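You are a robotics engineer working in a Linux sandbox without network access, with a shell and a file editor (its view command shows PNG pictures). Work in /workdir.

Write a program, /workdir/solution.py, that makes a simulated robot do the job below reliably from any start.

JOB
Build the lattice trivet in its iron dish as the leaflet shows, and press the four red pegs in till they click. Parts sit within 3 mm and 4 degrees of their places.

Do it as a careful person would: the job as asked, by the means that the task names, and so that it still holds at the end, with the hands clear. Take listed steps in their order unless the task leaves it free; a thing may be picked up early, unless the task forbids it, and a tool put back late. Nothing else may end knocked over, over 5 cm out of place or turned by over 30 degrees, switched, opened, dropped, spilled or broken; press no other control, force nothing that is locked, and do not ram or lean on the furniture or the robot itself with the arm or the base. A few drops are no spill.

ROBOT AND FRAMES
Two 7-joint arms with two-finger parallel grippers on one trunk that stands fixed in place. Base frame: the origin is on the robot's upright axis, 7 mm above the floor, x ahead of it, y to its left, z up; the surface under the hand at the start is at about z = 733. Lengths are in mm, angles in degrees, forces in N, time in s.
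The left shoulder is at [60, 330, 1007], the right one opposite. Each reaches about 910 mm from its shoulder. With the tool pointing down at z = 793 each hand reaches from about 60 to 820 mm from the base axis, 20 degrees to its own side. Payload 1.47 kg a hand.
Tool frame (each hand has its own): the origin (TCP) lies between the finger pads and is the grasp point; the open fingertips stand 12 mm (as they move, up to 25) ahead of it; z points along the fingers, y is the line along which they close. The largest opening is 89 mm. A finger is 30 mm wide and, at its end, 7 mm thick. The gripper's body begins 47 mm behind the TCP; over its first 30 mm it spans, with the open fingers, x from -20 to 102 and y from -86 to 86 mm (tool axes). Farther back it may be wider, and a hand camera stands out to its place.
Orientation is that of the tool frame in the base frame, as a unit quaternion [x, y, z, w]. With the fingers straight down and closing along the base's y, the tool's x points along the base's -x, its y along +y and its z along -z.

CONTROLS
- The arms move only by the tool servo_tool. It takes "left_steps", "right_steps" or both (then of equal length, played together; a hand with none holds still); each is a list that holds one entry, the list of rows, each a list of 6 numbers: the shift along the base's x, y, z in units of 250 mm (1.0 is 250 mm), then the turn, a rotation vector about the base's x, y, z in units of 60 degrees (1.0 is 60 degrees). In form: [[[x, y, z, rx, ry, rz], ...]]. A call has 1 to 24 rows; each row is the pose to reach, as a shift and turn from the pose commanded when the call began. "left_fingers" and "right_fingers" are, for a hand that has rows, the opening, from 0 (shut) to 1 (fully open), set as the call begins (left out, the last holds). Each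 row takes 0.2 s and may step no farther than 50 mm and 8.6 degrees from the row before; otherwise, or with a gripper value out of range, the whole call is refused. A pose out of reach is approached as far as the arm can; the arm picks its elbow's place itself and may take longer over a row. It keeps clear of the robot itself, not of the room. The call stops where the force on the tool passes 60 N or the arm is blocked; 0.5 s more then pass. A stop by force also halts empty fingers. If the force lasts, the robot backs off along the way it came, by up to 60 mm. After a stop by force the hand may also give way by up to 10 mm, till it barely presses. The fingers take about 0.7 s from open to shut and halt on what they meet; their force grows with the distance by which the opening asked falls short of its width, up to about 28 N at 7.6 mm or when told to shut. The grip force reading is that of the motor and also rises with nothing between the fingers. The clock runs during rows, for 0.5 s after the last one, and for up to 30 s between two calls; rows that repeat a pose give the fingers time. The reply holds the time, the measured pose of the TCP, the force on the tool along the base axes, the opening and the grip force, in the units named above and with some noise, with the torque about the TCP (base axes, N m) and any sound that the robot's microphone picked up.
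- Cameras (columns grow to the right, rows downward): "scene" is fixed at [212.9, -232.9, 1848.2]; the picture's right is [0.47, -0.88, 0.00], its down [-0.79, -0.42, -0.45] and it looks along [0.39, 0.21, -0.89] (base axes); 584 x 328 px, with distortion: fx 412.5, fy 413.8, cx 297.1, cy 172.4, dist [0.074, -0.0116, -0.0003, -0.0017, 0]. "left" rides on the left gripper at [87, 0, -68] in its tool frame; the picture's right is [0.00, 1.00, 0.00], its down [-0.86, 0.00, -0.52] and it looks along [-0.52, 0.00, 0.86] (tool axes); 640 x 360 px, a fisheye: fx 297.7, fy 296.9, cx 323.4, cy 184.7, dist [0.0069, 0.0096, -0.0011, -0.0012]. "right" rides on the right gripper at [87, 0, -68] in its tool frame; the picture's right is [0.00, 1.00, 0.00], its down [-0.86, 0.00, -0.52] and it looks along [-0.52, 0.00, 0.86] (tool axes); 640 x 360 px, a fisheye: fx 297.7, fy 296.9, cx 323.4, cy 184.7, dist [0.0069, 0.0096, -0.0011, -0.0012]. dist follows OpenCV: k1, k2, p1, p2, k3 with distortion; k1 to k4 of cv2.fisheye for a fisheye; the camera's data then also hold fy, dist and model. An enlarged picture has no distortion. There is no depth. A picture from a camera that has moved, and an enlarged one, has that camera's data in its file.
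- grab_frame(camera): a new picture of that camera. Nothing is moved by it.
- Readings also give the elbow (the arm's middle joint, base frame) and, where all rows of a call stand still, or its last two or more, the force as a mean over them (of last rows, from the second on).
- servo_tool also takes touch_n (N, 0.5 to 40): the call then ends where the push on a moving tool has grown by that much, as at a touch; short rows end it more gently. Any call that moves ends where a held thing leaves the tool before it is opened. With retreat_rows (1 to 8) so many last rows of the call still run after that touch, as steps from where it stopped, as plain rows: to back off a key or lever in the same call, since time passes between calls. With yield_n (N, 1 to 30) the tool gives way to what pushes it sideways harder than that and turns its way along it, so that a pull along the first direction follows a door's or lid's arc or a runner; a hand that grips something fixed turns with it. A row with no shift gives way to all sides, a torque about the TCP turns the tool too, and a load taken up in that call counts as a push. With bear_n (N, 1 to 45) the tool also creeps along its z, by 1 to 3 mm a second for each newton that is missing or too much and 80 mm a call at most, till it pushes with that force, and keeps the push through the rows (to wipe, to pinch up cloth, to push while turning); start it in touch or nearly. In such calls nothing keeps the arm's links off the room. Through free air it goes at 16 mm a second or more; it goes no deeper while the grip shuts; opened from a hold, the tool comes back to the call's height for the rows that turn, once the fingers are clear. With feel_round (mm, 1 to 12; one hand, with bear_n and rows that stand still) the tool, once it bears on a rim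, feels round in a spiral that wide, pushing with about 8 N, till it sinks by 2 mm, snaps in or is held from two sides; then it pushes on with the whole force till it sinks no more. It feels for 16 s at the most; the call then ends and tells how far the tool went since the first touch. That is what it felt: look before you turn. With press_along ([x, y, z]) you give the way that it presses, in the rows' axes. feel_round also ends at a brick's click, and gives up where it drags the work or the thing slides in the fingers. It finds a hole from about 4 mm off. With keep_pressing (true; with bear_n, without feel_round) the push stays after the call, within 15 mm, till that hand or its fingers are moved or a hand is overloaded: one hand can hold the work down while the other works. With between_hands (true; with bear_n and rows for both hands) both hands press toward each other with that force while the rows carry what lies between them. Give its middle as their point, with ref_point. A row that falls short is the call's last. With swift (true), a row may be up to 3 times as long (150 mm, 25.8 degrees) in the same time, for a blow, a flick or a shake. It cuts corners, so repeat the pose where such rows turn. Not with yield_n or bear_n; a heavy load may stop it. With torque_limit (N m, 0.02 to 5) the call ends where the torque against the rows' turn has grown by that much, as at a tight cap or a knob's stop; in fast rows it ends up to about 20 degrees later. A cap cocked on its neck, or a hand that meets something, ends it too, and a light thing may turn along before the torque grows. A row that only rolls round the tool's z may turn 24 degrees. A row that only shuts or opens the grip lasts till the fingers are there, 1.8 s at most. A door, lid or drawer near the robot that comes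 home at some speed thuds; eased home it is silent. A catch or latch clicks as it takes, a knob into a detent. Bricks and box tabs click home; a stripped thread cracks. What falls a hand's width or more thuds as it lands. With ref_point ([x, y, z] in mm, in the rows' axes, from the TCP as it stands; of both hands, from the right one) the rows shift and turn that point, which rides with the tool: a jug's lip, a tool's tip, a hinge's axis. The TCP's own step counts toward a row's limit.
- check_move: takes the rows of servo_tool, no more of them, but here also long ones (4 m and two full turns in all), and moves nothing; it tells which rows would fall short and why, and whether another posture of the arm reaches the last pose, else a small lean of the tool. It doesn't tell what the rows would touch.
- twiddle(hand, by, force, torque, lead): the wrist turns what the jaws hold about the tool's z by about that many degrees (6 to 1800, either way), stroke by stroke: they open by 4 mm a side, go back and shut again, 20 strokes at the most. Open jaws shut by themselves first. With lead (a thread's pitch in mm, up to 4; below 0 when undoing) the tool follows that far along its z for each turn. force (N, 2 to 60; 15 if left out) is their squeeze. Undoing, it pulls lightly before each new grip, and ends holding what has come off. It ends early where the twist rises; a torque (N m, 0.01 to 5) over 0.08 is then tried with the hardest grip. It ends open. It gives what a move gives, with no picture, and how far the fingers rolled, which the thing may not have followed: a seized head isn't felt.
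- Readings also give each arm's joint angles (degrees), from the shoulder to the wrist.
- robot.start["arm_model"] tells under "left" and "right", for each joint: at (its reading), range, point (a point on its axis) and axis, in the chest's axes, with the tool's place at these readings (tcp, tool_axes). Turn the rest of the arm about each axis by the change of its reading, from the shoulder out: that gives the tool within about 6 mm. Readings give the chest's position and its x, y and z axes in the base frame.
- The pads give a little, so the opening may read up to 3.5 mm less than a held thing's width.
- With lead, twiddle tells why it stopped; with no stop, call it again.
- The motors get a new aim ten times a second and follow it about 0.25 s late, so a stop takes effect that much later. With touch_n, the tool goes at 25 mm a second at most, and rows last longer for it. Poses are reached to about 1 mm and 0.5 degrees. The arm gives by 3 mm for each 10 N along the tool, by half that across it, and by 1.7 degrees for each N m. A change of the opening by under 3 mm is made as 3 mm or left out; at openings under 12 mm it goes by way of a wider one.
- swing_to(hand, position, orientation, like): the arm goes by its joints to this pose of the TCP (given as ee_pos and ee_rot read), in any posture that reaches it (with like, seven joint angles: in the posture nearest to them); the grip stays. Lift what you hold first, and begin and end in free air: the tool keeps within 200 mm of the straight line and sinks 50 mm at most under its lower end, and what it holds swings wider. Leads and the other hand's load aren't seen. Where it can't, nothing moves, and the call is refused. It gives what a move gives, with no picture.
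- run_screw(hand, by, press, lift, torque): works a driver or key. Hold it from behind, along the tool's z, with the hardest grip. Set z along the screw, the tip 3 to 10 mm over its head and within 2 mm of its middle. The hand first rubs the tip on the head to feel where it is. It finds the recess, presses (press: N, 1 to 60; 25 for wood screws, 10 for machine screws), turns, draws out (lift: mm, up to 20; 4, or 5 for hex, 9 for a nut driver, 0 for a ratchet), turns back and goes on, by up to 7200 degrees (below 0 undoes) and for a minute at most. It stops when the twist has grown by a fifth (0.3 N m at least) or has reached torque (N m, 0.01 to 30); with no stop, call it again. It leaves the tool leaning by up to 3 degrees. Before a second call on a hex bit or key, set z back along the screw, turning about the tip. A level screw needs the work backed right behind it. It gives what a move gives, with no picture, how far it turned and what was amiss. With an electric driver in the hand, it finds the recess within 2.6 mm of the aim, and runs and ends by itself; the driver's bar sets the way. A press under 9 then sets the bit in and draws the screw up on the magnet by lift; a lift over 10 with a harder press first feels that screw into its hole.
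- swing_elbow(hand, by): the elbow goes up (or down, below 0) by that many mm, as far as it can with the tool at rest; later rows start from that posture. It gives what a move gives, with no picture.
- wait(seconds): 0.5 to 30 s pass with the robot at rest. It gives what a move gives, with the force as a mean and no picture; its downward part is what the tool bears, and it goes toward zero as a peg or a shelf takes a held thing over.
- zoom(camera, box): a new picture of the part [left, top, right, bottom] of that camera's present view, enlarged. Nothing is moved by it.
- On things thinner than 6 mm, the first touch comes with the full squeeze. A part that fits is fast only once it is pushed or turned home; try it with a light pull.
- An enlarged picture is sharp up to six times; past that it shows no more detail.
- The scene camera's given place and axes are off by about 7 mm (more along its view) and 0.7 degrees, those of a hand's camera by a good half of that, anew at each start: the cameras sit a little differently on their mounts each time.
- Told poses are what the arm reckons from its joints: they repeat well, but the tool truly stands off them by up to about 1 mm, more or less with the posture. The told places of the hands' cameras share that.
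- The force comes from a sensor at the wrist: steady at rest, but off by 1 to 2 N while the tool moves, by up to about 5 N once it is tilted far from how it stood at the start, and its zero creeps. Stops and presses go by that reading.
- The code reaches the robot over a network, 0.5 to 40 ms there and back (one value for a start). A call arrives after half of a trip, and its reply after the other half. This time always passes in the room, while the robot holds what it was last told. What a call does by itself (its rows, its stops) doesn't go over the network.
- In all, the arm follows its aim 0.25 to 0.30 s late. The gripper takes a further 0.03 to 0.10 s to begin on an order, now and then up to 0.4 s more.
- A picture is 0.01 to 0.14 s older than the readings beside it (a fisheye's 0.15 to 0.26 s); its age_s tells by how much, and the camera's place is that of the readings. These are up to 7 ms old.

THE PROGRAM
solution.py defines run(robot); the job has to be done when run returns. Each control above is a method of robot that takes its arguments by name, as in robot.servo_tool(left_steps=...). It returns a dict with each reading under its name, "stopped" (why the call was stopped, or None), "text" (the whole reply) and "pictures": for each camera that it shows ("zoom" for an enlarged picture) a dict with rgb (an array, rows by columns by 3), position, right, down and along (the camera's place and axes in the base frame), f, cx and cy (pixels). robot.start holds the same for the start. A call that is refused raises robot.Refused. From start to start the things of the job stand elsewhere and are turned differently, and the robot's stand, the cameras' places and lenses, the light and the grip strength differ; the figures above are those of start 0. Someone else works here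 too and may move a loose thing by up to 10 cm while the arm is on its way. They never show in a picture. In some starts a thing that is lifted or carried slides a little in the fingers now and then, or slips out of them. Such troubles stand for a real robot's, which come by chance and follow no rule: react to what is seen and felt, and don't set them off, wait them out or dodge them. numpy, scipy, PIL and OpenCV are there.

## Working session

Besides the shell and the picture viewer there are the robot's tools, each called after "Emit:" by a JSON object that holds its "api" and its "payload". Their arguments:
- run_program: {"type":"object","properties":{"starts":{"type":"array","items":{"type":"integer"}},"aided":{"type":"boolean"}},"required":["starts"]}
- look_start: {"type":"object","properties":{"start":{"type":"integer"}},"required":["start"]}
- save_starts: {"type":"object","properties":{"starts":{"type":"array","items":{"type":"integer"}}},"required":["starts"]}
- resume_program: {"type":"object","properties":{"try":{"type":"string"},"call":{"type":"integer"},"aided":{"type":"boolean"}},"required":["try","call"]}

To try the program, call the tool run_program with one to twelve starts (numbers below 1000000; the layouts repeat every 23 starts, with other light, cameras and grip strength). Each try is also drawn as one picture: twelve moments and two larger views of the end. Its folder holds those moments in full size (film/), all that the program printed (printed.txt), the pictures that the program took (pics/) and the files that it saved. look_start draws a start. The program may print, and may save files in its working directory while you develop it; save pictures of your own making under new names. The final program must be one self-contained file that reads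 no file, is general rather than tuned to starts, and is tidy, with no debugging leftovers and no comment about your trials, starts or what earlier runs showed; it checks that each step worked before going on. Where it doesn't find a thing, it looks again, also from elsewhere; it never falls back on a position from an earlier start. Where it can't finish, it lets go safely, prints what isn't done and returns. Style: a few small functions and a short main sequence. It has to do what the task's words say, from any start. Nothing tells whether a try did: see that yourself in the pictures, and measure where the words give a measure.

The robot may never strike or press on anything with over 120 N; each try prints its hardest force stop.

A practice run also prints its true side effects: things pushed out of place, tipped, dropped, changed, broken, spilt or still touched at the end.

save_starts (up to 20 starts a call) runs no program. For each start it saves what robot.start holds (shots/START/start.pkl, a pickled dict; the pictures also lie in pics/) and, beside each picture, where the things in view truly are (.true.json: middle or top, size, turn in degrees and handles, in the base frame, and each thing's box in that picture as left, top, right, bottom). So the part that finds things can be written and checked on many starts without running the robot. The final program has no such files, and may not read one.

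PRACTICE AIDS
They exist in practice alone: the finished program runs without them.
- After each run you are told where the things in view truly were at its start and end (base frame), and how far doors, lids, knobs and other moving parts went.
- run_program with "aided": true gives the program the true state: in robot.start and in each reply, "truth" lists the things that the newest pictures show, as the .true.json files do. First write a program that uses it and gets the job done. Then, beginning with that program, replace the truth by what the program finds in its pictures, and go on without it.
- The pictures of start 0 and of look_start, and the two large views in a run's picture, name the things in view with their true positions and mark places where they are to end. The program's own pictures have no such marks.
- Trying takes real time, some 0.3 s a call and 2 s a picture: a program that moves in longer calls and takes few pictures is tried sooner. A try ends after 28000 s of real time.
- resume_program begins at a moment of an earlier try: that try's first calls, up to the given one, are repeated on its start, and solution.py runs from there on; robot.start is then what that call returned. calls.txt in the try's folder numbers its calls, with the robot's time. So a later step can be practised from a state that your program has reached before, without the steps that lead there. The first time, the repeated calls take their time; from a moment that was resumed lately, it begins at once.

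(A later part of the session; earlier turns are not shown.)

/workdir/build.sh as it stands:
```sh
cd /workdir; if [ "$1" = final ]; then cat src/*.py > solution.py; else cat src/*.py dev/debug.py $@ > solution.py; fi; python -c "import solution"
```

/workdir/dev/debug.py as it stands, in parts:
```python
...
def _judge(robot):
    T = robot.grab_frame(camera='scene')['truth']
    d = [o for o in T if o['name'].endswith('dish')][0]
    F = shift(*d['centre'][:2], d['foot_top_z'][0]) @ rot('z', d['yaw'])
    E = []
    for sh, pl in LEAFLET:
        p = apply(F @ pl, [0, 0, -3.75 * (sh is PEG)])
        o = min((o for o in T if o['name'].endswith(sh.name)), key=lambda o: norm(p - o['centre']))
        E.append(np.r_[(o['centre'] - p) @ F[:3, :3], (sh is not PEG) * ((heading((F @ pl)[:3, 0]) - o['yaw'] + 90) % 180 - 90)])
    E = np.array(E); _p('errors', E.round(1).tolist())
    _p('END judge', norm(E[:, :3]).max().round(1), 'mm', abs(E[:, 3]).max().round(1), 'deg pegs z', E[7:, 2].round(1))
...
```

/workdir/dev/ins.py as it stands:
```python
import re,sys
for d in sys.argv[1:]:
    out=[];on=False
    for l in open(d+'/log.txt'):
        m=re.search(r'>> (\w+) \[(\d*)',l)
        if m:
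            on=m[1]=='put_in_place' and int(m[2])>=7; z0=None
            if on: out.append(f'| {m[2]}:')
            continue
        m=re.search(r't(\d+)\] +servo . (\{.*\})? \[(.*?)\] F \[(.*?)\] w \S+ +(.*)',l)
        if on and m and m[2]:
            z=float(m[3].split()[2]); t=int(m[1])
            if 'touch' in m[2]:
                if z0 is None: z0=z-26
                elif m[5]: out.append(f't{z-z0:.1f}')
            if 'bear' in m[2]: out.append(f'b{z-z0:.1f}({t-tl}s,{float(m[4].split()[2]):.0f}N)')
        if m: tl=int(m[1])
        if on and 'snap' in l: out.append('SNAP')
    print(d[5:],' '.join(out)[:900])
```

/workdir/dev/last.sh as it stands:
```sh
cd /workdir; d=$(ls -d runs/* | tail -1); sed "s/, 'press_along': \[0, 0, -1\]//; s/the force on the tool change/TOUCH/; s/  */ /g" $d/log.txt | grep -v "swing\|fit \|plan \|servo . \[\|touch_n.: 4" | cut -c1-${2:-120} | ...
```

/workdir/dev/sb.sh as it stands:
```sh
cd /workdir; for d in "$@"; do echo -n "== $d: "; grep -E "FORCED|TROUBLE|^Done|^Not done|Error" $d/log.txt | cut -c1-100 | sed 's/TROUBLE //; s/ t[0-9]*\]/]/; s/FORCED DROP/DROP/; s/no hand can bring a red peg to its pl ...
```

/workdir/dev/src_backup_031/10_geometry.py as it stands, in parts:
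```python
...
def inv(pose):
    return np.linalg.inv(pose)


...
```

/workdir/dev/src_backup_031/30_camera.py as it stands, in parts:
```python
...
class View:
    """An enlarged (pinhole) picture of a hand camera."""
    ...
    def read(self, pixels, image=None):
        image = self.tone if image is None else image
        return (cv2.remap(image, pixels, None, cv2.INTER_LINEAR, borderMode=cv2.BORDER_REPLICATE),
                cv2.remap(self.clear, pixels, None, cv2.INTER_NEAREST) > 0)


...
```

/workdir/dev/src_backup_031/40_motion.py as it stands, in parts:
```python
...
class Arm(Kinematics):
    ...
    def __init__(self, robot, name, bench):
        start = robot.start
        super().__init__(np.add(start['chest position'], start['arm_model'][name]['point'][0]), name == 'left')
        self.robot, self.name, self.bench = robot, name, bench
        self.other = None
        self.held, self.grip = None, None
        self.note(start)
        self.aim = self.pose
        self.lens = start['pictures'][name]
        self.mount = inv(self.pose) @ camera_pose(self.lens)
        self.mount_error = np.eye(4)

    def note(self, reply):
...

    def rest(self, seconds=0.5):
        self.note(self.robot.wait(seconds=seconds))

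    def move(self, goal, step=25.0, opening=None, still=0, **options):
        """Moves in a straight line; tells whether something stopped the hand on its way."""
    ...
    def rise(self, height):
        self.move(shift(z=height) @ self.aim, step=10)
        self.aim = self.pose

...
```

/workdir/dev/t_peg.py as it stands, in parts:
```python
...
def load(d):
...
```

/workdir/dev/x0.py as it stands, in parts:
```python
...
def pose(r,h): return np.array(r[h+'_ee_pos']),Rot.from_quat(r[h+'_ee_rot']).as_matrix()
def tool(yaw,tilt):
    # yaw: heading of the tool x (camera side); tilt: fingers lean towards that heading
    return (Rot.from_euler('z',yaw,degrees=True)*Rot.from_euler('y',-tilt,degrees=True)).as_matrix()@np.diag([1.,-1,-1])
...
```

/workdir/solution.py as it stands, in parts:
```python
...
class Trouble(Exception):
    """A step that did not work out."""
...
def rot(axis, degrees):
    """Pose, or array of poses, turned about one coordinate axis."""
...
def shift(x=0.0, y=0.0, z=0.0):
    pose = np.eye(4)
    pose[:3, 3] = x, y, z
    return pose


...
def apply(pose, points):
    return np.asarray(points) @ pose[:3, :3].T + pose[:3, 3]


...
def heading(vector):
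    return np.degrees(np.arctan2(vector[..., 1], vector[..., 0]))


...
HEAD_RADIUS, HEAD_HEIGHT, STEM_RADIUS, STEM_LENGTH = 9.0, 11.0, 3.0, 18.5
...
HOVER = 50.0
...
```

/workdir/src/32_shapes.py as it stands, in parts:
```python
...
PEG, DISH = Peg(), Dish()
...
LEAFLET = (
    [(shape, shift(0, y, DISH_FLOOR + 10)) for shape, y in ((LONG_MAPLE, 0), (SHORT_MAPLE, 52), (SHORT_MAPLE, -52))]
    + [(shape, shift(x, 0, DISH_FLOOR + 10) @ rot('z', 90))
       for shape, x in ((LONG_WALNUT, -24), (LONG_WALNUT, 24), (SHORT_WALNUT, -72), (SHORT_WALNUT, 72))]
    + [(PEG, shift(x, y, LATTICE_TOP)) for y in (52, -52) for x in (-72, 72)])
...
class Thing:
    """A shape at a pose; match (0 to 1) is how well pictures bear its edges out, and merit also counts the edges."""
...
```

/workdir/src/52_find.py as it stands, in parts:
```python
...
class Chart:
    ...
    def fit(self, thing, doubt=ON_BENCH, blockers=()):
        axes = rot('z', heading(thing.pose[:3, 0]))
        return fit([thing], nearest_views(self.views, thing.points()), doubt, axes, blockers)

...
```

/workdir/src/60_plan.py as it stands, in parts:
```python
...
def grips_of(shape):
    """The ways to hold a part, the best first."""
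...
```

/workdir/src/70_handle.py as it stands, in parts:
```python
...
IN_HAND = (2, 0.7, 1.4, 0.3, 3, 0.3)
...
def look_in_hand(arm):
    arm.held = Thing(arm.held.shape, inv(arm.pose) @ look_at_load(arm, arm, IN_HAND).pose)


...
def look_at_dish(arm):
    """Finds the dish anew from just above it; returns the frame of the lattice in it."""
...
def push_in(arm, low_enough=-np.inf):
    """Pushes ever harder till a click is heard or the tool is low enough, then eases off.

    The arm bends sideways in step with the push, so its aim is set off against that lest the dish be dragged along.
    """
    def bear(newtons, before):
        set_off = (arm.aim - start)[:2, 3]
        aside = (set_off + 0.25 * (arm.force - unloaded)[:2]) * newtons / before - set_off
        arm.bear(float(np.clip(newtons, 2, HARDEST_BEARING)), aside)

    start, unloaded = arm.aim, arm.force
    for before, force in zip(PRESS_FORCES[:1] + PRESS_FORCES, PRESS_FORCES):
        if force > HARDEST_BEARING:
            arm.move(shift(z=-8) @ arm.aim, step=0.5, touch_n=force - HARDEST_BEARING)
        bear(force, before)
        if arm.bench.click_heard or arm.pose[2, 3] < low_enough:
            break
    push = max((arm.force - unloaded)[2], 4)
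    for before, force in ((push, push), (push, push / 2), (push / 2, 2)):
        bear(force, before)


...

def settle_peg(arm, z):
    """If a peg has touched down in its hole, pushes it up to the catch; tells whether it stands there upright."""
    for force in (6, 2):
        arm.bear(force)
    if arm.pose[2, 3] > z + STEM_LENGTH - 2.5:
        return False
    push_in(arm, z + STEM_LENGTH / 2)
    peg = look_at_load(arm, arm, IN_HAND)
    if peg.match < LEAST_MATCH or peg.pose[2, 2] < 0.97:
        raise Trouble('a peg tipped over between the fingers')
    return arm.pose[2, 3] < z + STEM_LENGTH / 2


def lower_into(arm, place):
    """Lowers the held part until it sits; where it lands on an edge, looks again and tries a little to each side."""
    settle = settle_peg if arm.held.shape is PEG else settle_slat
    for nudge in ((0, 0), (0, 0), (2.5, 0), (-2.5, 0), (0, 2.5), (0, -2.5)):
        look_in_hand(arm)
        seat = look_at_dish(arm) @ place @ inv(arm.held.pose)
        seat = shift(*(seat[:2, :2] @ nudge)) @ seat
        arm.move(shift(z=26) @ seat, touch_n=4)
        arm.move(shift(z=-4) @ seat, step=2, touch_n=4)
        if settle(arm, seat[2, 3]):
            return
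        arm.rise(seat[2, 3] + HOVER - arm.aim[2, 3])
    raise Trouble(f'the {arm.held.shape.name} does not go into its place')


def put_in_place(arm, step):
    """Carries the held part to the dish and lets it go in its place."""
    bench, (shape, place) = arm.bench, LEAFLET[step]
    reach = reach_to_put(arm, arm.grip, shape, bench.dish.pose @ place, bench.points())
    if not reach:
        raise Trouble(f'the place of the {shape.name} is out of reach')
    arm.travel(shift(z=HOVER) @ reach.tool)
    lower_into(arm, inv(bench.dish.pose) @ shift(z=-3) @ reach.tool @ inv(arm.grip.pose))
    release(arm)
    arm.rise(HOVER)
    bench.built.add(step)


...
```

```bash
cd /workdir && d=runs/036_start53; awk '/>> put_in_place/{p=1} />> press|>> free/{p=0} p' $d/log.txt | grep -E "put_in|look_at_load|bear_n': 6|touch_n" | cut -c1-130 | sed "s/, 'press_along': \[0, 0, -1\]//; s/the force on the tool change/T/; s/     servo//; s/ F \[.*//; s/look_at_load red peg 1//"; grep plan_meeting $d/log.txt | cut -c1-170
```

```text
[27 t831] >> put_in_place [7]
[32 t837]   fit 5  m=0.84 [ 0.2  0.3  0.1 -0.  -1.4 -0. ] err [-0.1 -0.9 -0.1 42.2]
[35 t841] r {'touch_n': 4} [ 572.4 -186.7  814.7]
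[36 t842] r {'touch_n': 4} [ 572.9 -186.7  810. ]
[37 t845] r {'bear_n': 6} [ 573.3 -186.5  810. ]
[41 t849]   fit 8  m=0.81 [ 0.6  0.6  1.8  0.  -0.3  0. ] err [ 1.1 -0.6  0.8 43.2]
[44 t852] r {'touch_n': 4} [ 572.1 -186.9  817.3]
[45 t854] r {'touch_n': 4} [ 571.9 -186.4  810. ]
[46 t856] r {'bear_n': 6} [ 572.4 -186.4  810.1]
[50 t861]   fit 11  m=0.83 [-0.3 -0.2  0.2  0.  -0.1  0. ] err [ 0.8 -1.4  0.3 43.2]
[53 t864] r {'touch_n': 4} [ 575. -185.  817.]
[54 t866] r {'touch_n': 4} [ 574.9 -185.1  810.3]
[55 t869] r {'bear_n': 6} [ 575.4 -184.9  810.2]
[59 t874]   fit 14  m=0.83 [-0.   0.3  0.1 -0.   0.2 -0. ] err [ 0.1 -1.2  0.1 43.2]
[62 t877] r {'touch_n': 4} [ 569.2 -186.6  816.9]
[63 t879] r {'touch_n': 4} [ 570.1 -186.3  806.2]
[64 t881] r {'bear_n': 6} [ 570.4 -186.3  805.1]
[72 t897]   fit 17  m=0.66 [ 0.4 -0.1 -0.6  0.   1.5  0. ] err [ 0.9 -0.6 -0.3 43.6]
[116 t989] >> put_in_place [8]
[121 t994]   fit 24  m=0.80 [ 0.3  0.2  0.2  0.  -1.9 -0. ] err [ 0.7 -0.7  0.5 89.1]
[124 t998] r {'touch_n': 4} [574.5 -39.  818.2]
[125 t1000] r {'touch_n': 4} [574.3 -38.7 811.5]
[126 t1002] r {'bear_n': 6} [574.7 -38.3 811.4]
[130 t1007]   fit 27  m=0.76 [-0.1  0.2 -0.2  0.  -0.4 -0. ] err [ 1.  -1.1  0.7 88.9]
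[133 t1010] r {'touch_n': 4} [574.1 -39.1 818.6]
[134 t1012] r {'touch_n': 4} [574.  -38.7 811.6]
[135 t1014] r {'bear_n': 6} [574.5 -38.4 810.8]
[139 t1019]   fit 30  m=0.77 [-0.1  0.1 -0.5 -0.  -0.1  0. ] err [ 1.1 -1.4  0.  88.7]
[142 t1022] r {'touch_n': 4} [573.6 -35.7 818.4]
[143 t1024] r {'touch_n': 4} [573.9 -35.8 811.5]
[144 t1026] r {'bear_n': 6} [574.5 -35.3 811.5]
[148 t1031]   fit 33  m=0.77 [ 0.1 -0.3 -0.7  0.  -0.4 -0. ] err [ 1.  -1.1  0.7 89.3]
[151 t1034] r {'touch_n': 4} [573.1 -41.7 818.5]
[152 t1036] r {'touch_n': 4} [573.6 -41.  810.3]
[153 t1038] r {'bear_n': 6} [574.  -40.6 806.5]
[157 t1048] r {'bear_n': 6.1499999999999995} [575.  -40.  799.8]
[160 t1051]   fit 36  m=0.55 [ 0.4  0.4 -0.1  0.   0.6 -0. ] err [ 0.7 -0.5  0.3 88.7]
[295 t1306] >> put_in_place [9]
[300 t1312]   fit 45  m=0.78 [ 0.2  0.2  0.8 -0.1 -0.5 -0. ] err [ 1.2 -0.6  0.9 29.9]
[303 t1315] r {'touch_n': 4} [ 673.3 -190.8  815.6]
[304 t1317] r {'touch_n': 4} [ 673.5 -190.7  810.1]
[305 t1319] r {'bear_n': 6} [ 673.9 -190.6  810.1]
[309 t1324]   fit 48  m=0.82 [-1.  -0.3  0.4 -0.  -0.8 -0. ] err [ 0.6 -1.2  0.6 30. ]
[312 t1327] r {'touch_n': 4} [ 673.7 -191.   816.4]
[313 t1328] r {'touch_n': 4} [ 673.7 -190.8  810.1]
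[314 t1331] r {'bear_n': 6} [ 674.2 -190.7  810.1]
[318 t1336]   fit 51  m=0.78 [ 0.1  0.5 -0.1  0.  -0.8  0. ] err [ 1.2 -1.9  0.9 30. ]
[321 t1339] r {'touch_n': 4} [ 675.9 -190.1  816.3]
[322 t1340] r {'touch_n': 4} [ 675.8 -190.   808.9]
[323 t1343] r {'bear_n': 6} [ 676.  -190.   808.8]
[327 t1348]   fit 54  m=0.77 [-0.4 -0.5  0.2  0.   0.1  0. ] err [-0.4 -1.5 -0.6 29.9]
[330 t1351] r {'touch_n': 4} [ 671.7 -191.8  817. ]
[331 t1353] r {'touch_n': 4} [ 671.7 -191.7  810.1]
[332 t1355] r {'bear_n': 6} [ 672.3 -191.7  810. ]
[336 t1360]   fit 57  m=0.80 [ 0.   0.2 -0.2 -0.  -0.3 -0. ] err [ 0.6 -0.8  0.1 29.9]
[339 t1363] r {'touch_n': 4} [ 674.4 -194.3  817.2]
[340 t1365] r {'touch_n': 4} [ 674.7 -194.3  810.2]
[341 t1367] r {'bear_n': 6} [ 675.2 -194.2  810.2]
[345 t1372]   fit 60  m=0.81 [-0.3  0.1  0.4  0.   0.7  0. ] err [ 0.1 -1.   0.1 30. ]
[348 t1375] r {'touch_n': 4} [ 673.6 -189.   817. ]
[349 t1377] r {'touch_n': 4} [ 673.9 -189.4  806.3]
[350 t1380] r {'bear_n': 6} [ 673.9 -189.2  805. ]
[358 t1395]   fit 63  m=0.60 [ 0.2 -0.  -0.9 -0.   1.3  0. ] err [ 1.2 -1.1 -0.1 29.9]
[12 t805]   plan plan_meeting left 5.8 4.4s (array([420., 174., 897.]), array([-0.  , -1.  , -0.01]), array([-0.,  0., 26.]), 18.0)
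[102 t963]   plan plan_meeting left 5.7 4.7s (array([482., 114., 897.]), array([-0.09, -1.  , -0.01]), array([-0.,  3., 28.]), 18.0)
[280 t1279]   plan plan_meeting left 5.8 4.6s (array([420.,  54., 897.]), array([ 0.01, -1.  , -0.01]), array([ 0., -0., 26.]), 18.0)
```

```bash
cd /workdir && cat > dev/t_tip.py <<'E'
import glob,json,re,sys
exec(''.join(open(f).read() for f in sorted(glob.glob('/workdir/src/*.py'))))
np.set_printoptions(precision=2,suppress=True,linewidth=200)
R=eval(open('runs/030_start53/state712.txt').read()); A=R['arms'][1]
dish=np.array(R['dish'][1]); lat=[Thing(s,dish@p) for s,p in LEAFLET[:7]]
g=[g for g in grips_of(PEG) if g.width>10][0]; ims=[]
for f in sorted(glob.glob('runs/034_start53/pics/*_zoom.json'))[5:]:
    j=json.load(open(f)); v=View(dict(j,rgb=cv2.imread(f[:-4]+'png')[...,::-1].copy()),'r',np.array(A['mount']),np.array(A['err']),17.6)
    if v.tool[2,3]>810: continue
    o=[]
    for b in ((),lat):
        t=fit([Thing(PEG,v.tool@inv(g.pose))],[v],IN_HAND,v.tool,b); o+=[round(t.match,2),round(np.degrees(np.arccos(t.pose[2,2]))),(t.position-(v.tool@inv(g.pose))[:3,3]).round(1)]
    print(f[-13:],v.tool[:3,3],*o)
E
python dev/t_tip.py
```

```text
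803_zoom.json [680.16 -43.66 804.28] 0.73 3 [ 0.2 -0.3  0.2] 0.82 3 [ 0.2 -0.2  0.2]
810_zoom.json [678.62 -44.21 795.56] 0.56 4 [0.5 0.1 0.8] 0.75 4 [ 0.  -0.   0.3]
820_zoom.json [680.78 -43.14 806.98] 0.63 0 [-0.2 -0.3  0. ] 0.63 0 [-0.2 -0.3  0. ]
822_zoom.json [680.32 -42.68 803.47] 0.66 7 [-0.9 -0.7 -0.5] 0.74 0 [-0.1 -0.2  0.1]
825_zoom.json [679.37 -43.66 802.98] 0.64 3 [-0.3 -0.4  1.2] 0.64 3 [-0.3 -0.4  1.2]
827_zoom.json [679.48 -43.56 803.07] 0.68 4 [-1.2 -0.9  0.5] 0.68 4 [-1.2 -0.9  0.5]
840_zoom.json [676.85 -47.81 794.14] 0.67 9 [-3.3 -0.9  2.1] 0.58 9 [-2.1 -1.4  2.1]
843_zoom.json [671.4  -49.99 791.83] 0.42 9 [-1.9 -2.1  1.5] 0.51 9 [-1.3 -2.   1.5]
```

```bash
cd /workdir && python - <<'E'
p='src/70_handle.py'; s=open(p).read()
old=s[s.index('def settle_peg'):s.index('def put_in_place')]
new='''def settle_peg(arm, z):
    """If a peg has touched down in its hole, pushes it deep enough to stand by itself; tells whether it got there."""
    arm.bear(6)
    if arm.pose[2, 3] > z + STEM_LENGTH - 2.3:
        return False
    deep = max(z + 8, arm.pose[2, 3] - 5.3)
    push_in(arm, deep)
    return arm.pose[2, 3] < deep + 1


def lower_into(arm, place):
    """Lowers the held part until it sits; where it lands on an edge, looks again and tries a little to each side."""
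    settle = settle_peg if arm.held.shape is PEG else settle_slat
    for nudge in [np.zeros(3)] * 2 + list(2.3 * rot('z', [0, 180, 60, 240, 120, 300])[:, :3, 0]):
        look_in_hand(arm)
        seat = look_at_dish(arm) @ place @ inv(arm.held.pose)
        seat = shift(*apply(rot('z', heading(seat[:3, 0])), nudge)) @ seat
        arm.move(shift(z=26) @ seat, touch_n=4)
        arm.unloaded = arm.force
        arm.move(shift(z=-4) @ seat, step=2, touch_n=4)
        if settle(arm, seat[2, 3]):
            return
        arm.rise(seat[2, 3] + HOVER - arm.aim[2, 3])
    raise Trouble(f'the {arm.held.shape.name} does not go into its place')


'''
s=s.replace(old,new)
s=s.replace("""        arm.move(shift(z=26) @ seat, touch_n=4)
        arm.unloaded = arm.force
""","""        arm.move(shift(z=26) @ seat, touch_n=4)
""")
s=s.replace("(set_off + 0.25 * (arm.force - unloaded)[:2])","(set_off + 0.25 * arm.push()[:2])")
s=s.replace("start, unloaded = arm.aim, arm.force","start = arm.aim")
s=s.replace("max((arm.force - unloaded)[2], 4)","max(arm.push()[2], 4)")
open(p,'w').write(s)
p='src/40_motion.py'; s=open(p).read()
s=s.replace("""        self.aim = self.pose
        self.lens""","""        self.aim, self.force_at_rest = self.pose, self.force
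        self.lens""")
s=s.replace("""    def rest(self, seconds=0.5):
        self.note(self.robot.wait(seconds=seconds))
""",'''    def rest(self):
        self.note(self.robot.wait(seconds=0.5))
        self.force_at_rest = self.force

    def push(self):
        """How the force on the tool has changed since it last rested."""
        return self.force - self.force_at_rest
''')
open(p,'w').write(s)
p='dev/debug.py'; s=open(p).read()
s=s.replace("T = robot.grab_frame(camera='scene')['truth']","T = robot.grab_frame(camera='scene')['truth']; T = T if sum(o['name'].endswith(('dish', 'slat', 'red peg')) for o in T) == 12 else []")
open(p,'w').write(s)
E
grep -n "unloaded\|rest(" src/*; bash build.sh; sed -n '/^def push_in/,/^def settle_slat/p' solution.py
```

```text
src/40_motion.py:30:    def rest(self):
src/40_motion.py:153:        self.rest()
src/90_main.py:10:            arm.rest()
def push_in(arm, low_enough=-np.inf):
    """Pushes ever harder till a click is heard or the tool is low enough, then eases off.

    The arm bends sideways in step with the push, so its aim is set off against that lest the dish be dragged along.
    """
    def bear(newtons, before):
        set_off = (arm.aim - start)[:2, 3]
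        aside = (set_off + 0.25 * arm.push()[:2]) * newtons / before - set_off
        arm.bear(float(np.clip(newtons, 2, HARDEST_BEARING)), aside)

    start = arm.aim
    for before, force in zip(PRESS_FORCES[:1] + PRESS_FORCES, PRESS_FORCES):
        if force > HARDEST_BEARING:
            arm.move(shift(z=-8) @ arm.aim, step=0.5, touch_n=force - HARDEST_BEARING)
        bear(force, before)
        if arm.bench.click_heard or arm.pose[2, 3] < low_enough:
            break
    push = max(arm.push()[2], 4)
    for before, force in ((push, push), (push, push / 2), (push / 2, 2)):
        bear(force, before)


def settle_slat(arm, z):
```

Emit:
{"api": "run_program", "payload": {"starts": [56,57,69,70,71,72,73,74], "aided": true}}

```text
start 56: the program ran to its end; ended at 861 s after 484 calls; force stops 0; side effects: none; picture: runs/037_start56/film.png
truly, at the start (base frame, mm): short maple slat middle [462.0, -108.0, 756.0], turned 104.0 degrees; long maple slat middle [386.0, 92.0, 756.0], turned -104.0 degrees; short maple slat middle [644.0, 112.0, 756.0], turned -88.0 degrees; short walnut slat middle [408.0, -311.0, 756.0], turned -106.0 degrees; long walnut slat middle [384.0, -477.0, 756.0], turned -37.0 degrees; long walnut slat middle [713.0, -482.0, 756.0], turned 97.0 degrees; short walnut slat middle [615.0, -503.0, 756.0], turned -76.0 degrees; red peg middle [685.0, 25.0, 760.0], turned 111.0 degrees; red peg middle [775.0, 37.0, 760.0], turned -178.0 degrees; red peg middle [851.0, 85.0, 760.0], turned 25.0 degrees; red peg middle [474.0, 62.0, 760.0], turned -176.0 degrees; trivet dish middle [653.0, -182.0, 754.0], turned -95.0 degrees; peg block middle [737.0, 101.0, 757.0], turned -95.0 degrees; setting wheel middle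 [585.0, 345.0, 751.0], turned -95.0 degrees; mill crank middle [652.0, 357.0, 762.0], turned -95.0 degrees
truly, at the end (base frame, mm): short maple slat middle [601.0, -178.0, 763.0], turned 85.0 degrees; long maple slat middle [653.0, -183.0, 763.0], turned -95.0 degrees; short maple slat middle [705.0, -187.0, 763.0], turned -95.0 degrees; short walnut slat middle [659.0, -111.0, 763.0], turned 175.0 degrees; long walnut slat middle [655.0, -159.0, 763.0], turned -5.0 degrees; long walnut slat middle [651.0, -207.0, 763.0], turned 175.0 degrees; short walnut slat middle [647.0, -254.0, 763.0], turned -5.0 degrees; red peg middle [607.0, -106.0, 770.0], turned 6.0 degrees; red peg middle [711.0, -115.0, 770.0], turned 98.0 degrees; red peg middle [698.0, -259.0, 770.0], turned -120.0 degrees; red peg middle [595.0, -250.0, 770.0], turned 80.0 degrees; thumb nut middle [593.0, 458.0, 752.0], turned -95.0 degrees; thumb nut middle [598.0, 514.0, 752.0], turned -95.0 degrees; thumb nut middle [588.0, 402.0, 752.0], turned -95.0 degrees; thumb nut middle [602.0, 570.0, 752.0], turned -95.0 degrees; setting wheel middle [585.0, 345.0, 751.0], turned -95.0 degrees
Done: the lattice is built and all four pegs have clicked.

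start 57: the program ran to its end; ended at 873 s after 479 calls; force stops 0; side effects: none; picture: runs/037_start57/film.png
truly, at the start (base frame, mm): short maple slat middle [393.0, 95.0, 754.0], turned 43.0 degrees; long maple slat middle [644.0, 172.0, 754.0], turned -93.0 degrees; short maple slat middle [539.0, 167.0, 754.0], turned -97.0 degrees; short walnut slat middle [583.0, -380.0, 754.0], turned -82.0 degrees; long walnut slat middle [706.0, -425.0, 754.0], turned 50.0 degrees; long walnut slat middle [426.0, -287.0, 754.0], turned 97.0 degrees; short walnut slat middle [507.0, -462.0, 754.0], turned 100.0 degrees; red peg middle [867.0, 194.0, 759.0], turned 22.0 degrees; red peg middle [608.0, 98.0, 759.0], turned -44.0 degrees; red peg middle [672.0, 119.0, 753.0], turned 73.0 degrees; red peg middle [820.0, 293.0, 759.0], turned 16.0 degrees; trivet dish middle [638.0, -118.0, 753.0], turned -93.0 degrees; setting wheel middle [554.0, 407.0, 749.0], turned -93.0 degrees; peg block middle [714.0, 168.0, 755.0], turned -93.0 degrees; mill crank middle [620.0, 420.0, 761.0], turned -93.0 degrees; thumb nut middle [555.0, 464.0, 751.0], turned -93.0 degrees
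truly, at the end (base frame, mm): short maple slat middle [587.0, -115.0, 761.0], turned 87.0 degrees; long maple slat middle [639.0, -118.0, 761.0], turned -93.0 degrees; short maple slat middle [690.0, -121.0, 761.0], turned -93.0 degrees; short walnut slat middle [635.0, -190.0, 761.0], turned -3.0 degrees; long walnut slat middle [638.0, -142.0, 761.0], turned -3.0 degrees; long walnut slat middle [640.0, -94.0, 761.0], turned -3.0 degrees; short walnut slat middle [642.0, -46.0, 761.0], turned 177.0 degrees; red peg middle [687.0, -193.0, 768.0], turned -85.0 degrees; red peg middle [583.0, -187.0, 768.0], turned -94.0 degrees; red peg middle [694.0, -49.0, 768.0], turned 107.0 degrees; red peg middle [591.0, -44.0, 768.0], turned -19.0 degrees; thumb nut middle [555.0, 464.0, 751.0], turned -93.0 degrees; thumb nut middle [558.0, 520.0, 751.0], turned -93.0 degrees; setting wheel middle [554.0, 407.0, 749.0], turned -93.0 degrees; thumb nut middle [561.0, 576.0, 751.0], turned -93.0 degrees; burr spindle middle [626.0, 531.0, 810.0], turned -93.0 degrees
Done: the lattice is built and all four pegs have clicked.

start 69: the program ran to its end; ended at 1030 s after 567 calls; force stops 0; side effects: none; picture: runs/037_start69/film.png
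truly, at the start (base frame, mm): short maple slat middle [532.0, 251.0, 743.0], turned -74.0 degrees; long maple slat middle [633.0, 277.0, 743.0], turned -85.0 degrees; short maple slat middle [431.0, 119.0, 743.0], turned -106.0 degrees; short walnut slat middle [641.0, -288.0, 743.0], turned -68.0 degrees; long walnut slat middle [450.0, -263.0, 743.0], turned -50.0 degrees; long walnut slat middle [714.0, -324.0, 743.0], turned -82.0 degrees; short walnut slat middle [890.0, -340.0, 743.0], turned 117.0 degrees; red peg middle [574.0, 303.0, 747.0], turned -122.0 degrees; red peg middle [759.0, 404.0, 747.0], turned 171.0 degrees; red peg middle [783.0, 336.0, 747.0], turned -30.0 degrees; red peg middle [403.0, -16.0, 747.0], turned 129.0 degrees; trivet dish middle [667.0, -25.0, 741.0], turned -85.0 degrees; peg block middle [700.0, 269.0, 751.0], turned -85.0 degrees
truly, at the end (base frame, mm): short maple slat middle [715.0, -21.0, 750.0], turned -85.0 degrees; long maple slat middle [664.0, -26.0, 750.0], turned -85.0 degrees; short maple slat middle [612.0, -31.0, 750.0], turned -85.0 degrees; short walnut slat middle [670.0, -98.0, 750.0], turned 5.0 degrees; long walnut slat middle [666.0, -50.0, 750.0], turned 5.0 degrees; long walnut slat middle [662.0, -2.0, 750.0], turned -175.0 degrees; short walnut slat middle [657.0, 46.0, 750.0], turned -175.0 degrees; red peg middle [619.0, -103.0, 757.0], turned 53.0 degrees; red peg middle [722.0, -93.0, 757.0], turned 120.0 degrees; red peg middle [709.0, 50.0, 757.0], turned -55.0 degrees; red peg middle [605.0, 41.0, 757.0], turned 134.0 degrees; thumb nut middle [499.0, 539.0, 739.0], turned -85.0 degrees; setting wheel middle [507.0, 483.0, 738.0], turned -85.0 degrees; thumb nut middle [494.0, 595.0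, 739.0], turned -85.0 degrees; mill crank middle [571.0, 506.0, 749.0], turned -85.0 degrees; burr spindle middle [561.0, 616.0, 798.0], turned -85.0 degrees
Done: the lattice is built and all four pegs have clicked.

start 70: the program ran to its end; ended at 866 s after 482 calls; force stops 0; side effects: none; picture: runs/037_start70/film.png
truly, at the start (base frame, mm): short maple slat middle [595.0, 42.0, 757.0], turned 85.0 degrees; long maple slat middle [693.0, 10.0, 757.0], turned -100.0 degrees; short maple slat middle [492.0, -19.0, 757.0], turned -103.0 degrees; short walnut slat middle [532.0, -583.0, 757.0], turned -78.0 degrees; long walnut slat middle [386.0, -443.0, 757.0], turned -38.0 degrees; long walnut slat middle [750.0, -592.0, 757.0], turned 23.0 degrees; short walnut slat middle [627.0, -591.0, 757.0], turned -101.0 degrees; red peg middle [873.0, -10.0, 762.0], turned 164.0 degrees; red peg middle [636.0, 88.0, 762.0], turned 140.0 degrees; red peg middle [865.0, 15.0, 762.0], turned -144.0 degrees; red peg middle [468.0, -193.0, 762.0], turned 149.0 degrees; setting wheel middle [661.0, 247.0, 752.0], turned -101.0 degrees; trivet dish middle [670.0, -285.0, 756.0], turned -101.0 degrees; mill crank middle [729.0, 251.0, 764.0], turned -101.0 degrees; thumb nut middle [670.0, 304.0, 754.0], turned -101.0 degrees; peg block middle [786.0, -12.0, 765.0], turned -101.0 degrees
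truly, at the end (base frame, mm): short maple slat middle [721.0, -295.0, 764.0], turned 79.0 degrees; long maple slat middle [670.0, -285.0, 764.0], turned -101.0 degrees; short maple slat middle [619.0, -275.0, 764.0], turned -101.0 degrees; short walnut slat middle [656.0, -356.0, 764.0], turned -11.0 degrees; long walnut slat middle [665.0, -308.0, 764.0], turned -11.0 degrees; long walnut slat middle [674.0, -261.0, 764.0], turned -11.0 degrees; short walnut slat middle [683.0, -214.0, 764.0], turned -11.0 degrees; red peg middle [734.0, -225.0, 771.0], turned 97.0 degrees; red peg middle [632.0, -205.0, 771.0], turned -60.0 degrees; red peg middle [706.0, -366.0, 771.0], turned 44.0 degrees; red peg middle [604.0, -346.0, 771.0], turned 66.0 degrees; thumb nut middle [692.0, 414.0, 754.0], turned -101.0 degrees; thumb nut middle [703.0, 468.0, 754.0], turned -101.0 degrees; thumb nut middle [681.0, 359.0, 754.0], turned -101.0 degrees; thumb nut middle [670.0, 304.0, 754.0], turned -101.0 degrees; trivet dish middle [669.0, -285.0, 756.0], turned -101.0 degrees
Done: the lattice is built and all four pegs have clicked.
[481 t866] END judge 1.1 mm 0.0 deg pegs z [0.8 0.8 0.8 0.8]

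start 71: the program ran to its end; ended at 985 s after 559 calls; force stops 0; side effects: none; picture: runs/037_start71/film.png
truly, at the start (base frame, mm): short maple slat middle [434.0, -243.0, 753.0], turned -80.0 degrees; long maple slat middle [433.0, 134.0, 753.0], turned 84.0 degrees; short maple slat middle [655.0, 104.0, 753.0], turned -101.0 degrees; short walnut slat middle [505.0, -487.0, 753.0], turned -118.0 degrees; long walnut slat middle [422.0, -374.0, 753.0], turned 176.0 degrees; long walnut slat middle [714.0, -521.0, 753.0], turned -75.0 degrees; short walnut slat middle [601.0, -466.0, 753.0], turned -99.0 degrees; red peg middle [600.0, 203.0, 758.0], turned 91.0 degrees; red peg middle [801.0, 199.0, 758.0], turned 86.0 degrees; red peg middle [792.0, 22.0, 758.0], turned 94.0 degrees; red peg middle [611.0, -4.0, 758.0], turned 74.0 degrees; thumb nut middle [614.0, 480.0, 750.0], turned -96.0 degrees; thumb nut middle [620.0, 536.0, 750.0], turned -96.0 degrees; thumb nut middle [607.0, 425.0, 750.0], turned -96.0 degrees; trivet dish middle [651.0, -217.0, 752.0], turned -96.0 degrees; thumb nut middle [601.0, 369.0, 750.0], turned -96.0 degrees
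truly, at the end (base frame, mm): short maple slat middle [600.0, -211.0, 760.0], turned -96.0 degrees; long maple slat middle [651.0, -217.0, 760.0], turned 84.0 degrees; short maple slat middle [703.0, -223.0, 760.0], turned -96.0 degrees; short walnut slat middle [643.0, -289.0, 760.0], turned 174.0 degrees; long walnut slat middle [649.0, -241.0, 760.0], turned 174.0 degrees; long walnut slat middle [654.0, -193.0, 760.0], turned -6.0 degrees; short walnut slat middle [659.0, -145.0, 760.0], turned -6.0 degrees; red peg middle [607.0, -140.0, 768.0], turned 9.0 degrees; red peg middle [694.0, -295.0, 768.0], turned -164.0 degrees; red peg middle [711.0, -152.0, 767.0], turned 154.0 degrees; red peg middle [591.0, -283.0, 768.0], turned 174.0 degrees; thumb nut middle [614.0, 480.0, 750.0], turned -96.0 degrees; thumb nut middle [607.0, 425.0, 750.0], turned -96.0 degrees; thumb nut middle [620.0, 536.0, 750.0], turned -96.0 degrees; thumb nut middle [601.0, 369.0, 750.0], turned -96.0 degrees; burr spindle middle [677.0, 432.0, 809.0], turned -96.0 degrees
Done: the lattice is built and all four pegs have clicked.

start 72: the program ran to its end; ended at 1023 s after 569 calls; force stops 1, the hardest at 60 N; side effects: none; picture: runs/037_start72/film.png
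truly, at the start (base frame, mm): short maple slat middle [417.0, 64.0, 746.0], turned 18.0 degrees; long maple slat middle [620.0, 158.0, 746.0], turned -95.0 degrees; short maple slat middle [443.0, -105.0, 746.0], turned 127.0 degrees; short walnut slat middle [702.0, -420.0, 746.0], turned 97.0 degrees; long walnut slat middle [416.0, -454.0, 746.0], turned -107.0 degrees; long walnut slat middle [591.0, -459.0, 746.0], turned -93.0 degrees; short walnut slat middle [533.0, -409.0, 746.0], turned -89.0 degrees; red peg middle [677.0, 54.0, 751.0], turned 72.0 degrees; red peg middle [492.0, 178.0, 751.0], turned -143.0 degrees; red peg middle [528.0, 90.0, 751.0], turned -169.0 degrees; red peg middle [775.0, 29.0, 751.0], turned 20.0 degrees; trivet dish middle [654.0, -158.0, 745.0], turned -94.0 degrees; peg block middle [737.0, 127.0, 747.0], turned -94.0 degrees; setting wheel middle [582.0, 370.0, 741.0], turned -94.0 degrees; mill crank middle [649.0, 381.0, 753.0], turned -94.0 degrees; thumb nut middle [584.0, 427.0, 743.0], turned -94.0 degrees
truly, at the end (base frame, mm): short maple slat middle [603.0, -154.0, 753.0], turned 86.0 degrees; long maple slat middle [655.0, -158.0, 753.0], turned -94.0 degrees; short maple slat middle [707.0, -162.0, 753.0], turned -94.0 degrees; short walnut slat middle [649.0, -230.0, 753.0], turned 176.0 degrees; long walnut slat middle [653.0, -182.0, 753.0], turned 175.0 degrees; long walnut slat middle [657.0, -134.0, 753.0], turned 175.0 degrees; short walnut slat middle [660.0, -86.0, 753.0], turned -4.0 degrees; red peg middle [608.0, -82.0, 760.0], turned -108.0 degrees; red peg middle [597.0, -225.0, 760.0], turned 50.0 degrees; red peg middle [701.0, -233.0, 760.0], turned 73.0 degrees; red peg middle [712.0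, -90.0, 760.0], turned -85.0 degrees; thumb nut middle [589.0, 482.0, 743.0], turned -94.0 degrees; thumb nut middle [584.0, 427.0, 743.0], turned -94.0 degrees; thumb nut middle [593.0, 538.0, 743.0], turned -94.0 degrees; thumb nut middle [597.0, 594.0, 743.0], turned -94.0 degrees; setting wheel middle [582.0, 370.0, 741.0], turned -94.0 degrees
Done: the lattice is built and all four pegs have clicked.

start 73: the program ran to its end; ended at 1298 s after 720 calls; force stops 3, the hardest at 95 N; side effects: none; picture: runs/037_start73/film.png
truly, at the start (base frame, mm): short maple slat middle [564.0, 199.0, 758.0], turned -81.0 degrees; long maple slat middle [656.0, 176.0, 758.0], turned -95.0 degrees; short maple slat middle [609.0, 173.0, 758.0], turned -87.0 degrees; short walnut slat middle [626.0, -383.0, 758.0], turned -94.0 degrees; long walnut slat middle [411.0, -340.0, 758.0], turned 33.0 degrees; long walnut slat middle [738.0, -431.0, 758.0], turned -87.0 degrees; short walnut slat middle [861.0, -361.0, 758.0], turned 137.0 degrees; red peg middle [781.0, 257.0, 762.0], turned 56.0 degrees; red peg middle [494.0, 122.0, 762.0], turned 136.0 degrees; red peg middle [816.0, 160.0, 762.0], turned 80.0 degrees; red peg middle [331.0, 134.0, 762.0], turned -178.0 degrees; setting wheel middle [549.0, 400.0, 753.0], turned -87.0 degrees; trivet dish middle [684.0, -114.0, 756.0], turned -87.0 degrees; mill crank middle [614.0, 420.0, 764.0], turned -87.0 degrees; peg block middle [732.0, 178.0, 759.0], turned -87.0 degrees; thumb nut middle [544.0, 457.0, 754.0], turned -87.0 degrees
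truly, at the end (base frame, mm): short maple slat middle [613.0, -138.0, 765.0], turned -87.0 degrees; long maple slat middle [665.0, -136.0, 765.0], turned 93.0 degrees; short maple slat middle [717.0, -134.0, 765.0], turned -87.0 degrees; short walnut slat middle [668.0, -208.0, 765.0], turned 2.0 degrees; long walnut slat middle [666.0, -160.0, 765.0], turned 2.0 degrees; long walnut slat middle [663.0, -112.0, 765.0], turned -178.0 degrees; short walnut slat middle [661.0, -64.0, 765.0], turned -178.0 degrees; red peg middle [720.0, -206.0, 772.0], turned -132.0 degrees; red peg middle [616.0, -211.0, 772.0], turned -58.0 degrees; red peg middle [713.0, -62.0, 772.0], turned -114.0 degrees; red peg middle [609.0, -67.0, 772.0], turned 121.0 degrees; thumb nut middle [542.0, 513.0, 754.0], turned -87.0 degrees; thumb nut middle [544.0, 457.0, 754.0], turned -87.0 degrees; thumb nut middle [539.0, 569.0, 754.0], turned -87.0 degrees; setting wheel middle [549.0, 400.0, 753.0], turned -87.0 degrees; burr spindle middle [609.0, 531.0, 813.0], turned -87.0 degrees
Done: the lattice is built and all four pegs have clicked.

start 74: the program ran to its end; ended at 1141 s after 643 calls; force stops 0; side effects: none; picture: runs/037_start74/film.png
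truly, at the start (base frame, mm): short maple slat middle [359.0, 205.0, 758.0], turned 120.0 degrees; long maple slat middle [637.0, 210.0, 758.0], turned -89.0 degrees; short maple slat middle [568.0, 184.0, 758.0], turned 79.0 degrees; short walnut slat middle [690.0, -423.0, 758.0], turned -113.0 degrees; long walnut slat middle [441.0, -421.0, 758.0], turned 34.0 degrees; long walnut slat middle [646.0, -293.0, 758.0], turned 12.0 degrees; short walnut slat middle [422.0, -195.0, 758.0], turned 71.0 degrees; red peg middle [659.0, 115.0, 763.0], turned 137.0 degrees; red peg middle [455.0, 19.0, 763.0], turned -166.0 degrees; red peg middle [859.0, 173.0, 763.0], turned -152.0 degrees; red peg middle [879.0, 143.0, 763.0], turned 58.0 degrees; trivet dish middle [651.0, -79.0, 757.0], turned -89.0 degrees; peg block middle [707.0, 212.0, 766.0], turned -89.0 degrees; setting wheel middle [530.0, 439.0, 753.0], turned -89.0 degrees; mill crank middle [595.0, 457.0, 765.0], turned -89.0 degrees; thumb nut middle [527.0, 496.0, 755.0], turned -89.0 degrees
truly, at the end (base frame, mm): short maple slat middle [600.0, -80.0, 765.0], turned 91.0 degrees; long maple slat middle [652.0, -79.0, 765.0], turned -89.0 degrees; short maple slat middle [704.0, -78.0, 765.0], turned 91.0 degrees; short walnut slat middle [651.0, -7.0, 765.0], turned -179.0 degrees; long walnut slat middle [652.0, -55.0, 765.0], turned 1.0 degrees; long walnut slat middle [652.0, -103.0, 765.0], turned 1.0 degrees; short walnut slat middle [653.0, -151.0, 765.0], turned 1.0 degrees; red peg middle [601.0, -152.0, 773.0], turned 136.0 degrees; red peg middle [598.0, -8.0, 773.0], turned 138.0 degrees; red peg middle [705.0, -150.0, 773.0], turned 93.0 degrees; red peg middle [702.0, -6.0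, 773.0], turned -164.0 degrees; thumb nut middle [527.0, 496.0, 755.0], turned -89.0 degrees; thumb nut middle [526.0, 552.0, 755.0], turned -89.0 degrees; setting wheel middle [530.0, 439.0, 753.0], turned -89.0 degrees; thumb nut middle [525.0, 608.0, 755.0], turned -89.0 degrees; burr spindle middle [594.0, 568.0, 814.0], turned -89.0 degrees
Done: the lattice is built and all four pegs have clicked.
```

```bash
cd /workdir && bash dev/sb.sh runs/037_*; python dev/ins.py runs/037_* | sed -E 's/\([0-9]+s,/(/g' | cut -c1-420
```

```text
== runs/037_start56: Done: the lattice is built and all four pegs have clicked.|
== runs/037_start57: Done: the lattice is built and all four pegs have clicked.|
== runs/037_start69: [5] the right arm has no clear way to [ 381. -324. 1049.]|[244] the right hand got no proper hold of the short walnut slat|Done: the lattice is built and all four pegs have clicked.|
== runs/037_start70: Done: the lattice is built and all four pegs have clicked.|
== runs/037_start71: [154] the long walnut slat is no longer where it was|Done: the lattice is built and all four pegs have clicked.|
== runs/037_start72: [81] the right hand got no proper hold of the long maple slat|Done: the lattice is built and all four pegs have clicked.|
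== runs/037_start73: [496] the red peg is not in its place|[609] the red peg is not in its place|Done: the lattice is built and all four pegs have clicked.|
== runs/037_start74: [82] slip|[158] slip|Done: the lattice is built and all four pegs have clicked.|
037_start56 | 7: t14.2 b13.4(6N) b6.3(12N) b6.2(12N) b6.2(7N) b6.3(2N) | 8: t13.0 b11.9(6N) b4.9(12N) b4.9(14N) b4.9(7N) b4.9(1N) | 9: t13.9 b12.5(6N) b5.9(13N) b5.7(12N) b5.7(6N) b5.8(2N) | 10: t13.3 b12.1(6N) b5.2(12N) b5.2(13N) b5.1(7N) b5.2(3N)
037_start57 | 7: t11.4 b7.9(5N) b5.5(13N) b5.4(11N) b5.3(7N) b5.3(2N) | 8: t9.9 b7.3(5N) b1.0(13N) SNAP b1.0(12N) b1.0(6N) b1.0(2N) | 9: t12.6 b9.0(5N) b6.4(13N) b6.3(13N) b6.3(7N) b6.3(3N) | 10: t12.4 b9.8(5N) b6.6(12N) b6.6(13N) b6.6(6N) b6.6(2N)
037_start69 | 7: t6.3 b5.8(6N) b0.6(14N) SNAP b0.6(14N) b0.6(6N) b0.6(2N) | 8: t10.8 b6.9(6N) b4.8(13N) b4.7(13N) b4.7(7N) b4.7(2N) | 9: t11.3 b6.9(6N) b4.7(12N) b4.7(12N) b4.7(6N) b4.7(2N) | 10: t5.4 b4.5(6N) b-0.1(13N) SNAP b-0.2(14N) b-0.2(8N) b-0.2(2N)
037_start70 | 7: t12.9 b9.8(5N) b6.2(14N) b6.1(14N) b6.1(8N) b6.1(2N) | 8: t13.4 b10.6(5N) b6.5(13N) b6.5(12N) b6.5(6N) b6.5(0N) | 9: t13.7 b12.6(6N) b6.7(13N) b6.5(13N) b6.5(7N) b6.5(2N) | 10: t13.4 b8.6(4N) b6.6(12N) b6.5(13N) b6.5(6N) b6.5(2N)
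037_start71 | 7: t13.7 b13.2(6N) b6.7(13N) b6.6(12N) b6.6(6N) b6.7(2N) | 8: t14.3 b13.3(5N) b7.4(13N) b7.4(14N) b7.3(6N) b7.3(2N) | 9: t15.9 b13.4(6N) b12.1(13N) b5.9(22N) b5.8(22N) b5.8(12N) b5.9(2N) | 10: t12.7 b12.5(6N) b6.0(13N) b6.0(13N) b5.9(7N) b5.9(2N)
037_start72 | 7: t15.4 b14.5(6N) b13.0(12N) b6.5(21N) b6.4(20N) b6.4(10N) b6.5(2N) | 8: t14.1 b13.5(6N) b6.3(13N) b6.2(14N) b6.2(7N) b6.3(2N) | 9: t12.0 b11.6(6N) b4.6(12N) b4.5(12N) b4.5(5N) b4.6(2N) | 10: t12.8 b12.7(6N) b5.8(13N) b5.8(12N) b5.8(6N) b5.8(3N)
037_start73 | 7: t15.8 b13.0(6N) b6.6(9N) b6.5(8N) b6.5(4N) b6.5(1N) | 8: t14.9 b14.0(7N) b13.0(13N) b6.3(22N) b6.2(21N) b6.2(11N) b6.3(2N) | 9: t14.8 b14.3(7N) b12.1(13N) b6.1(21N) b6.1(22N) b6.0(11N) b6.1(3N) | 10: t15.3 b14.7(5N) b13.3(13N) b7.0(22N) b6.9(20N) b6.9(11N) b7.0(1N) | 10: t14.7 b14.7(6N) b14.4(13N) b4.0(23N) b3.9(23N) b3.9(11N) b3.9(2N) | 10: t16.0 b16.2(6N) b15.8(13N) b4.6(9N) b4.6(8N) b4.7(4N) b4.6(
037_start74 | 7: t10.4 b6.4(6N) b4.4(12N) b4.4(14N) b4.4(7N) b4.4(2N) | 8: t10.9 b7.0(5N) b0.9(12N) SNAP b0.8(11N) b0.8(8N) b0.9(2N) | 9: t17.3 b17.4(6N) t11.6 b6.4(5N) b2.2(10N) b1.8(10N) SNAP b1.8(5N) b1.8(2N) | 10: t15.5 b15.7(6N) b15.5(13N) b-0.5(22N) SNAP b-0.6(21N) b-0.6(11N) b-0.6(3N)
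```

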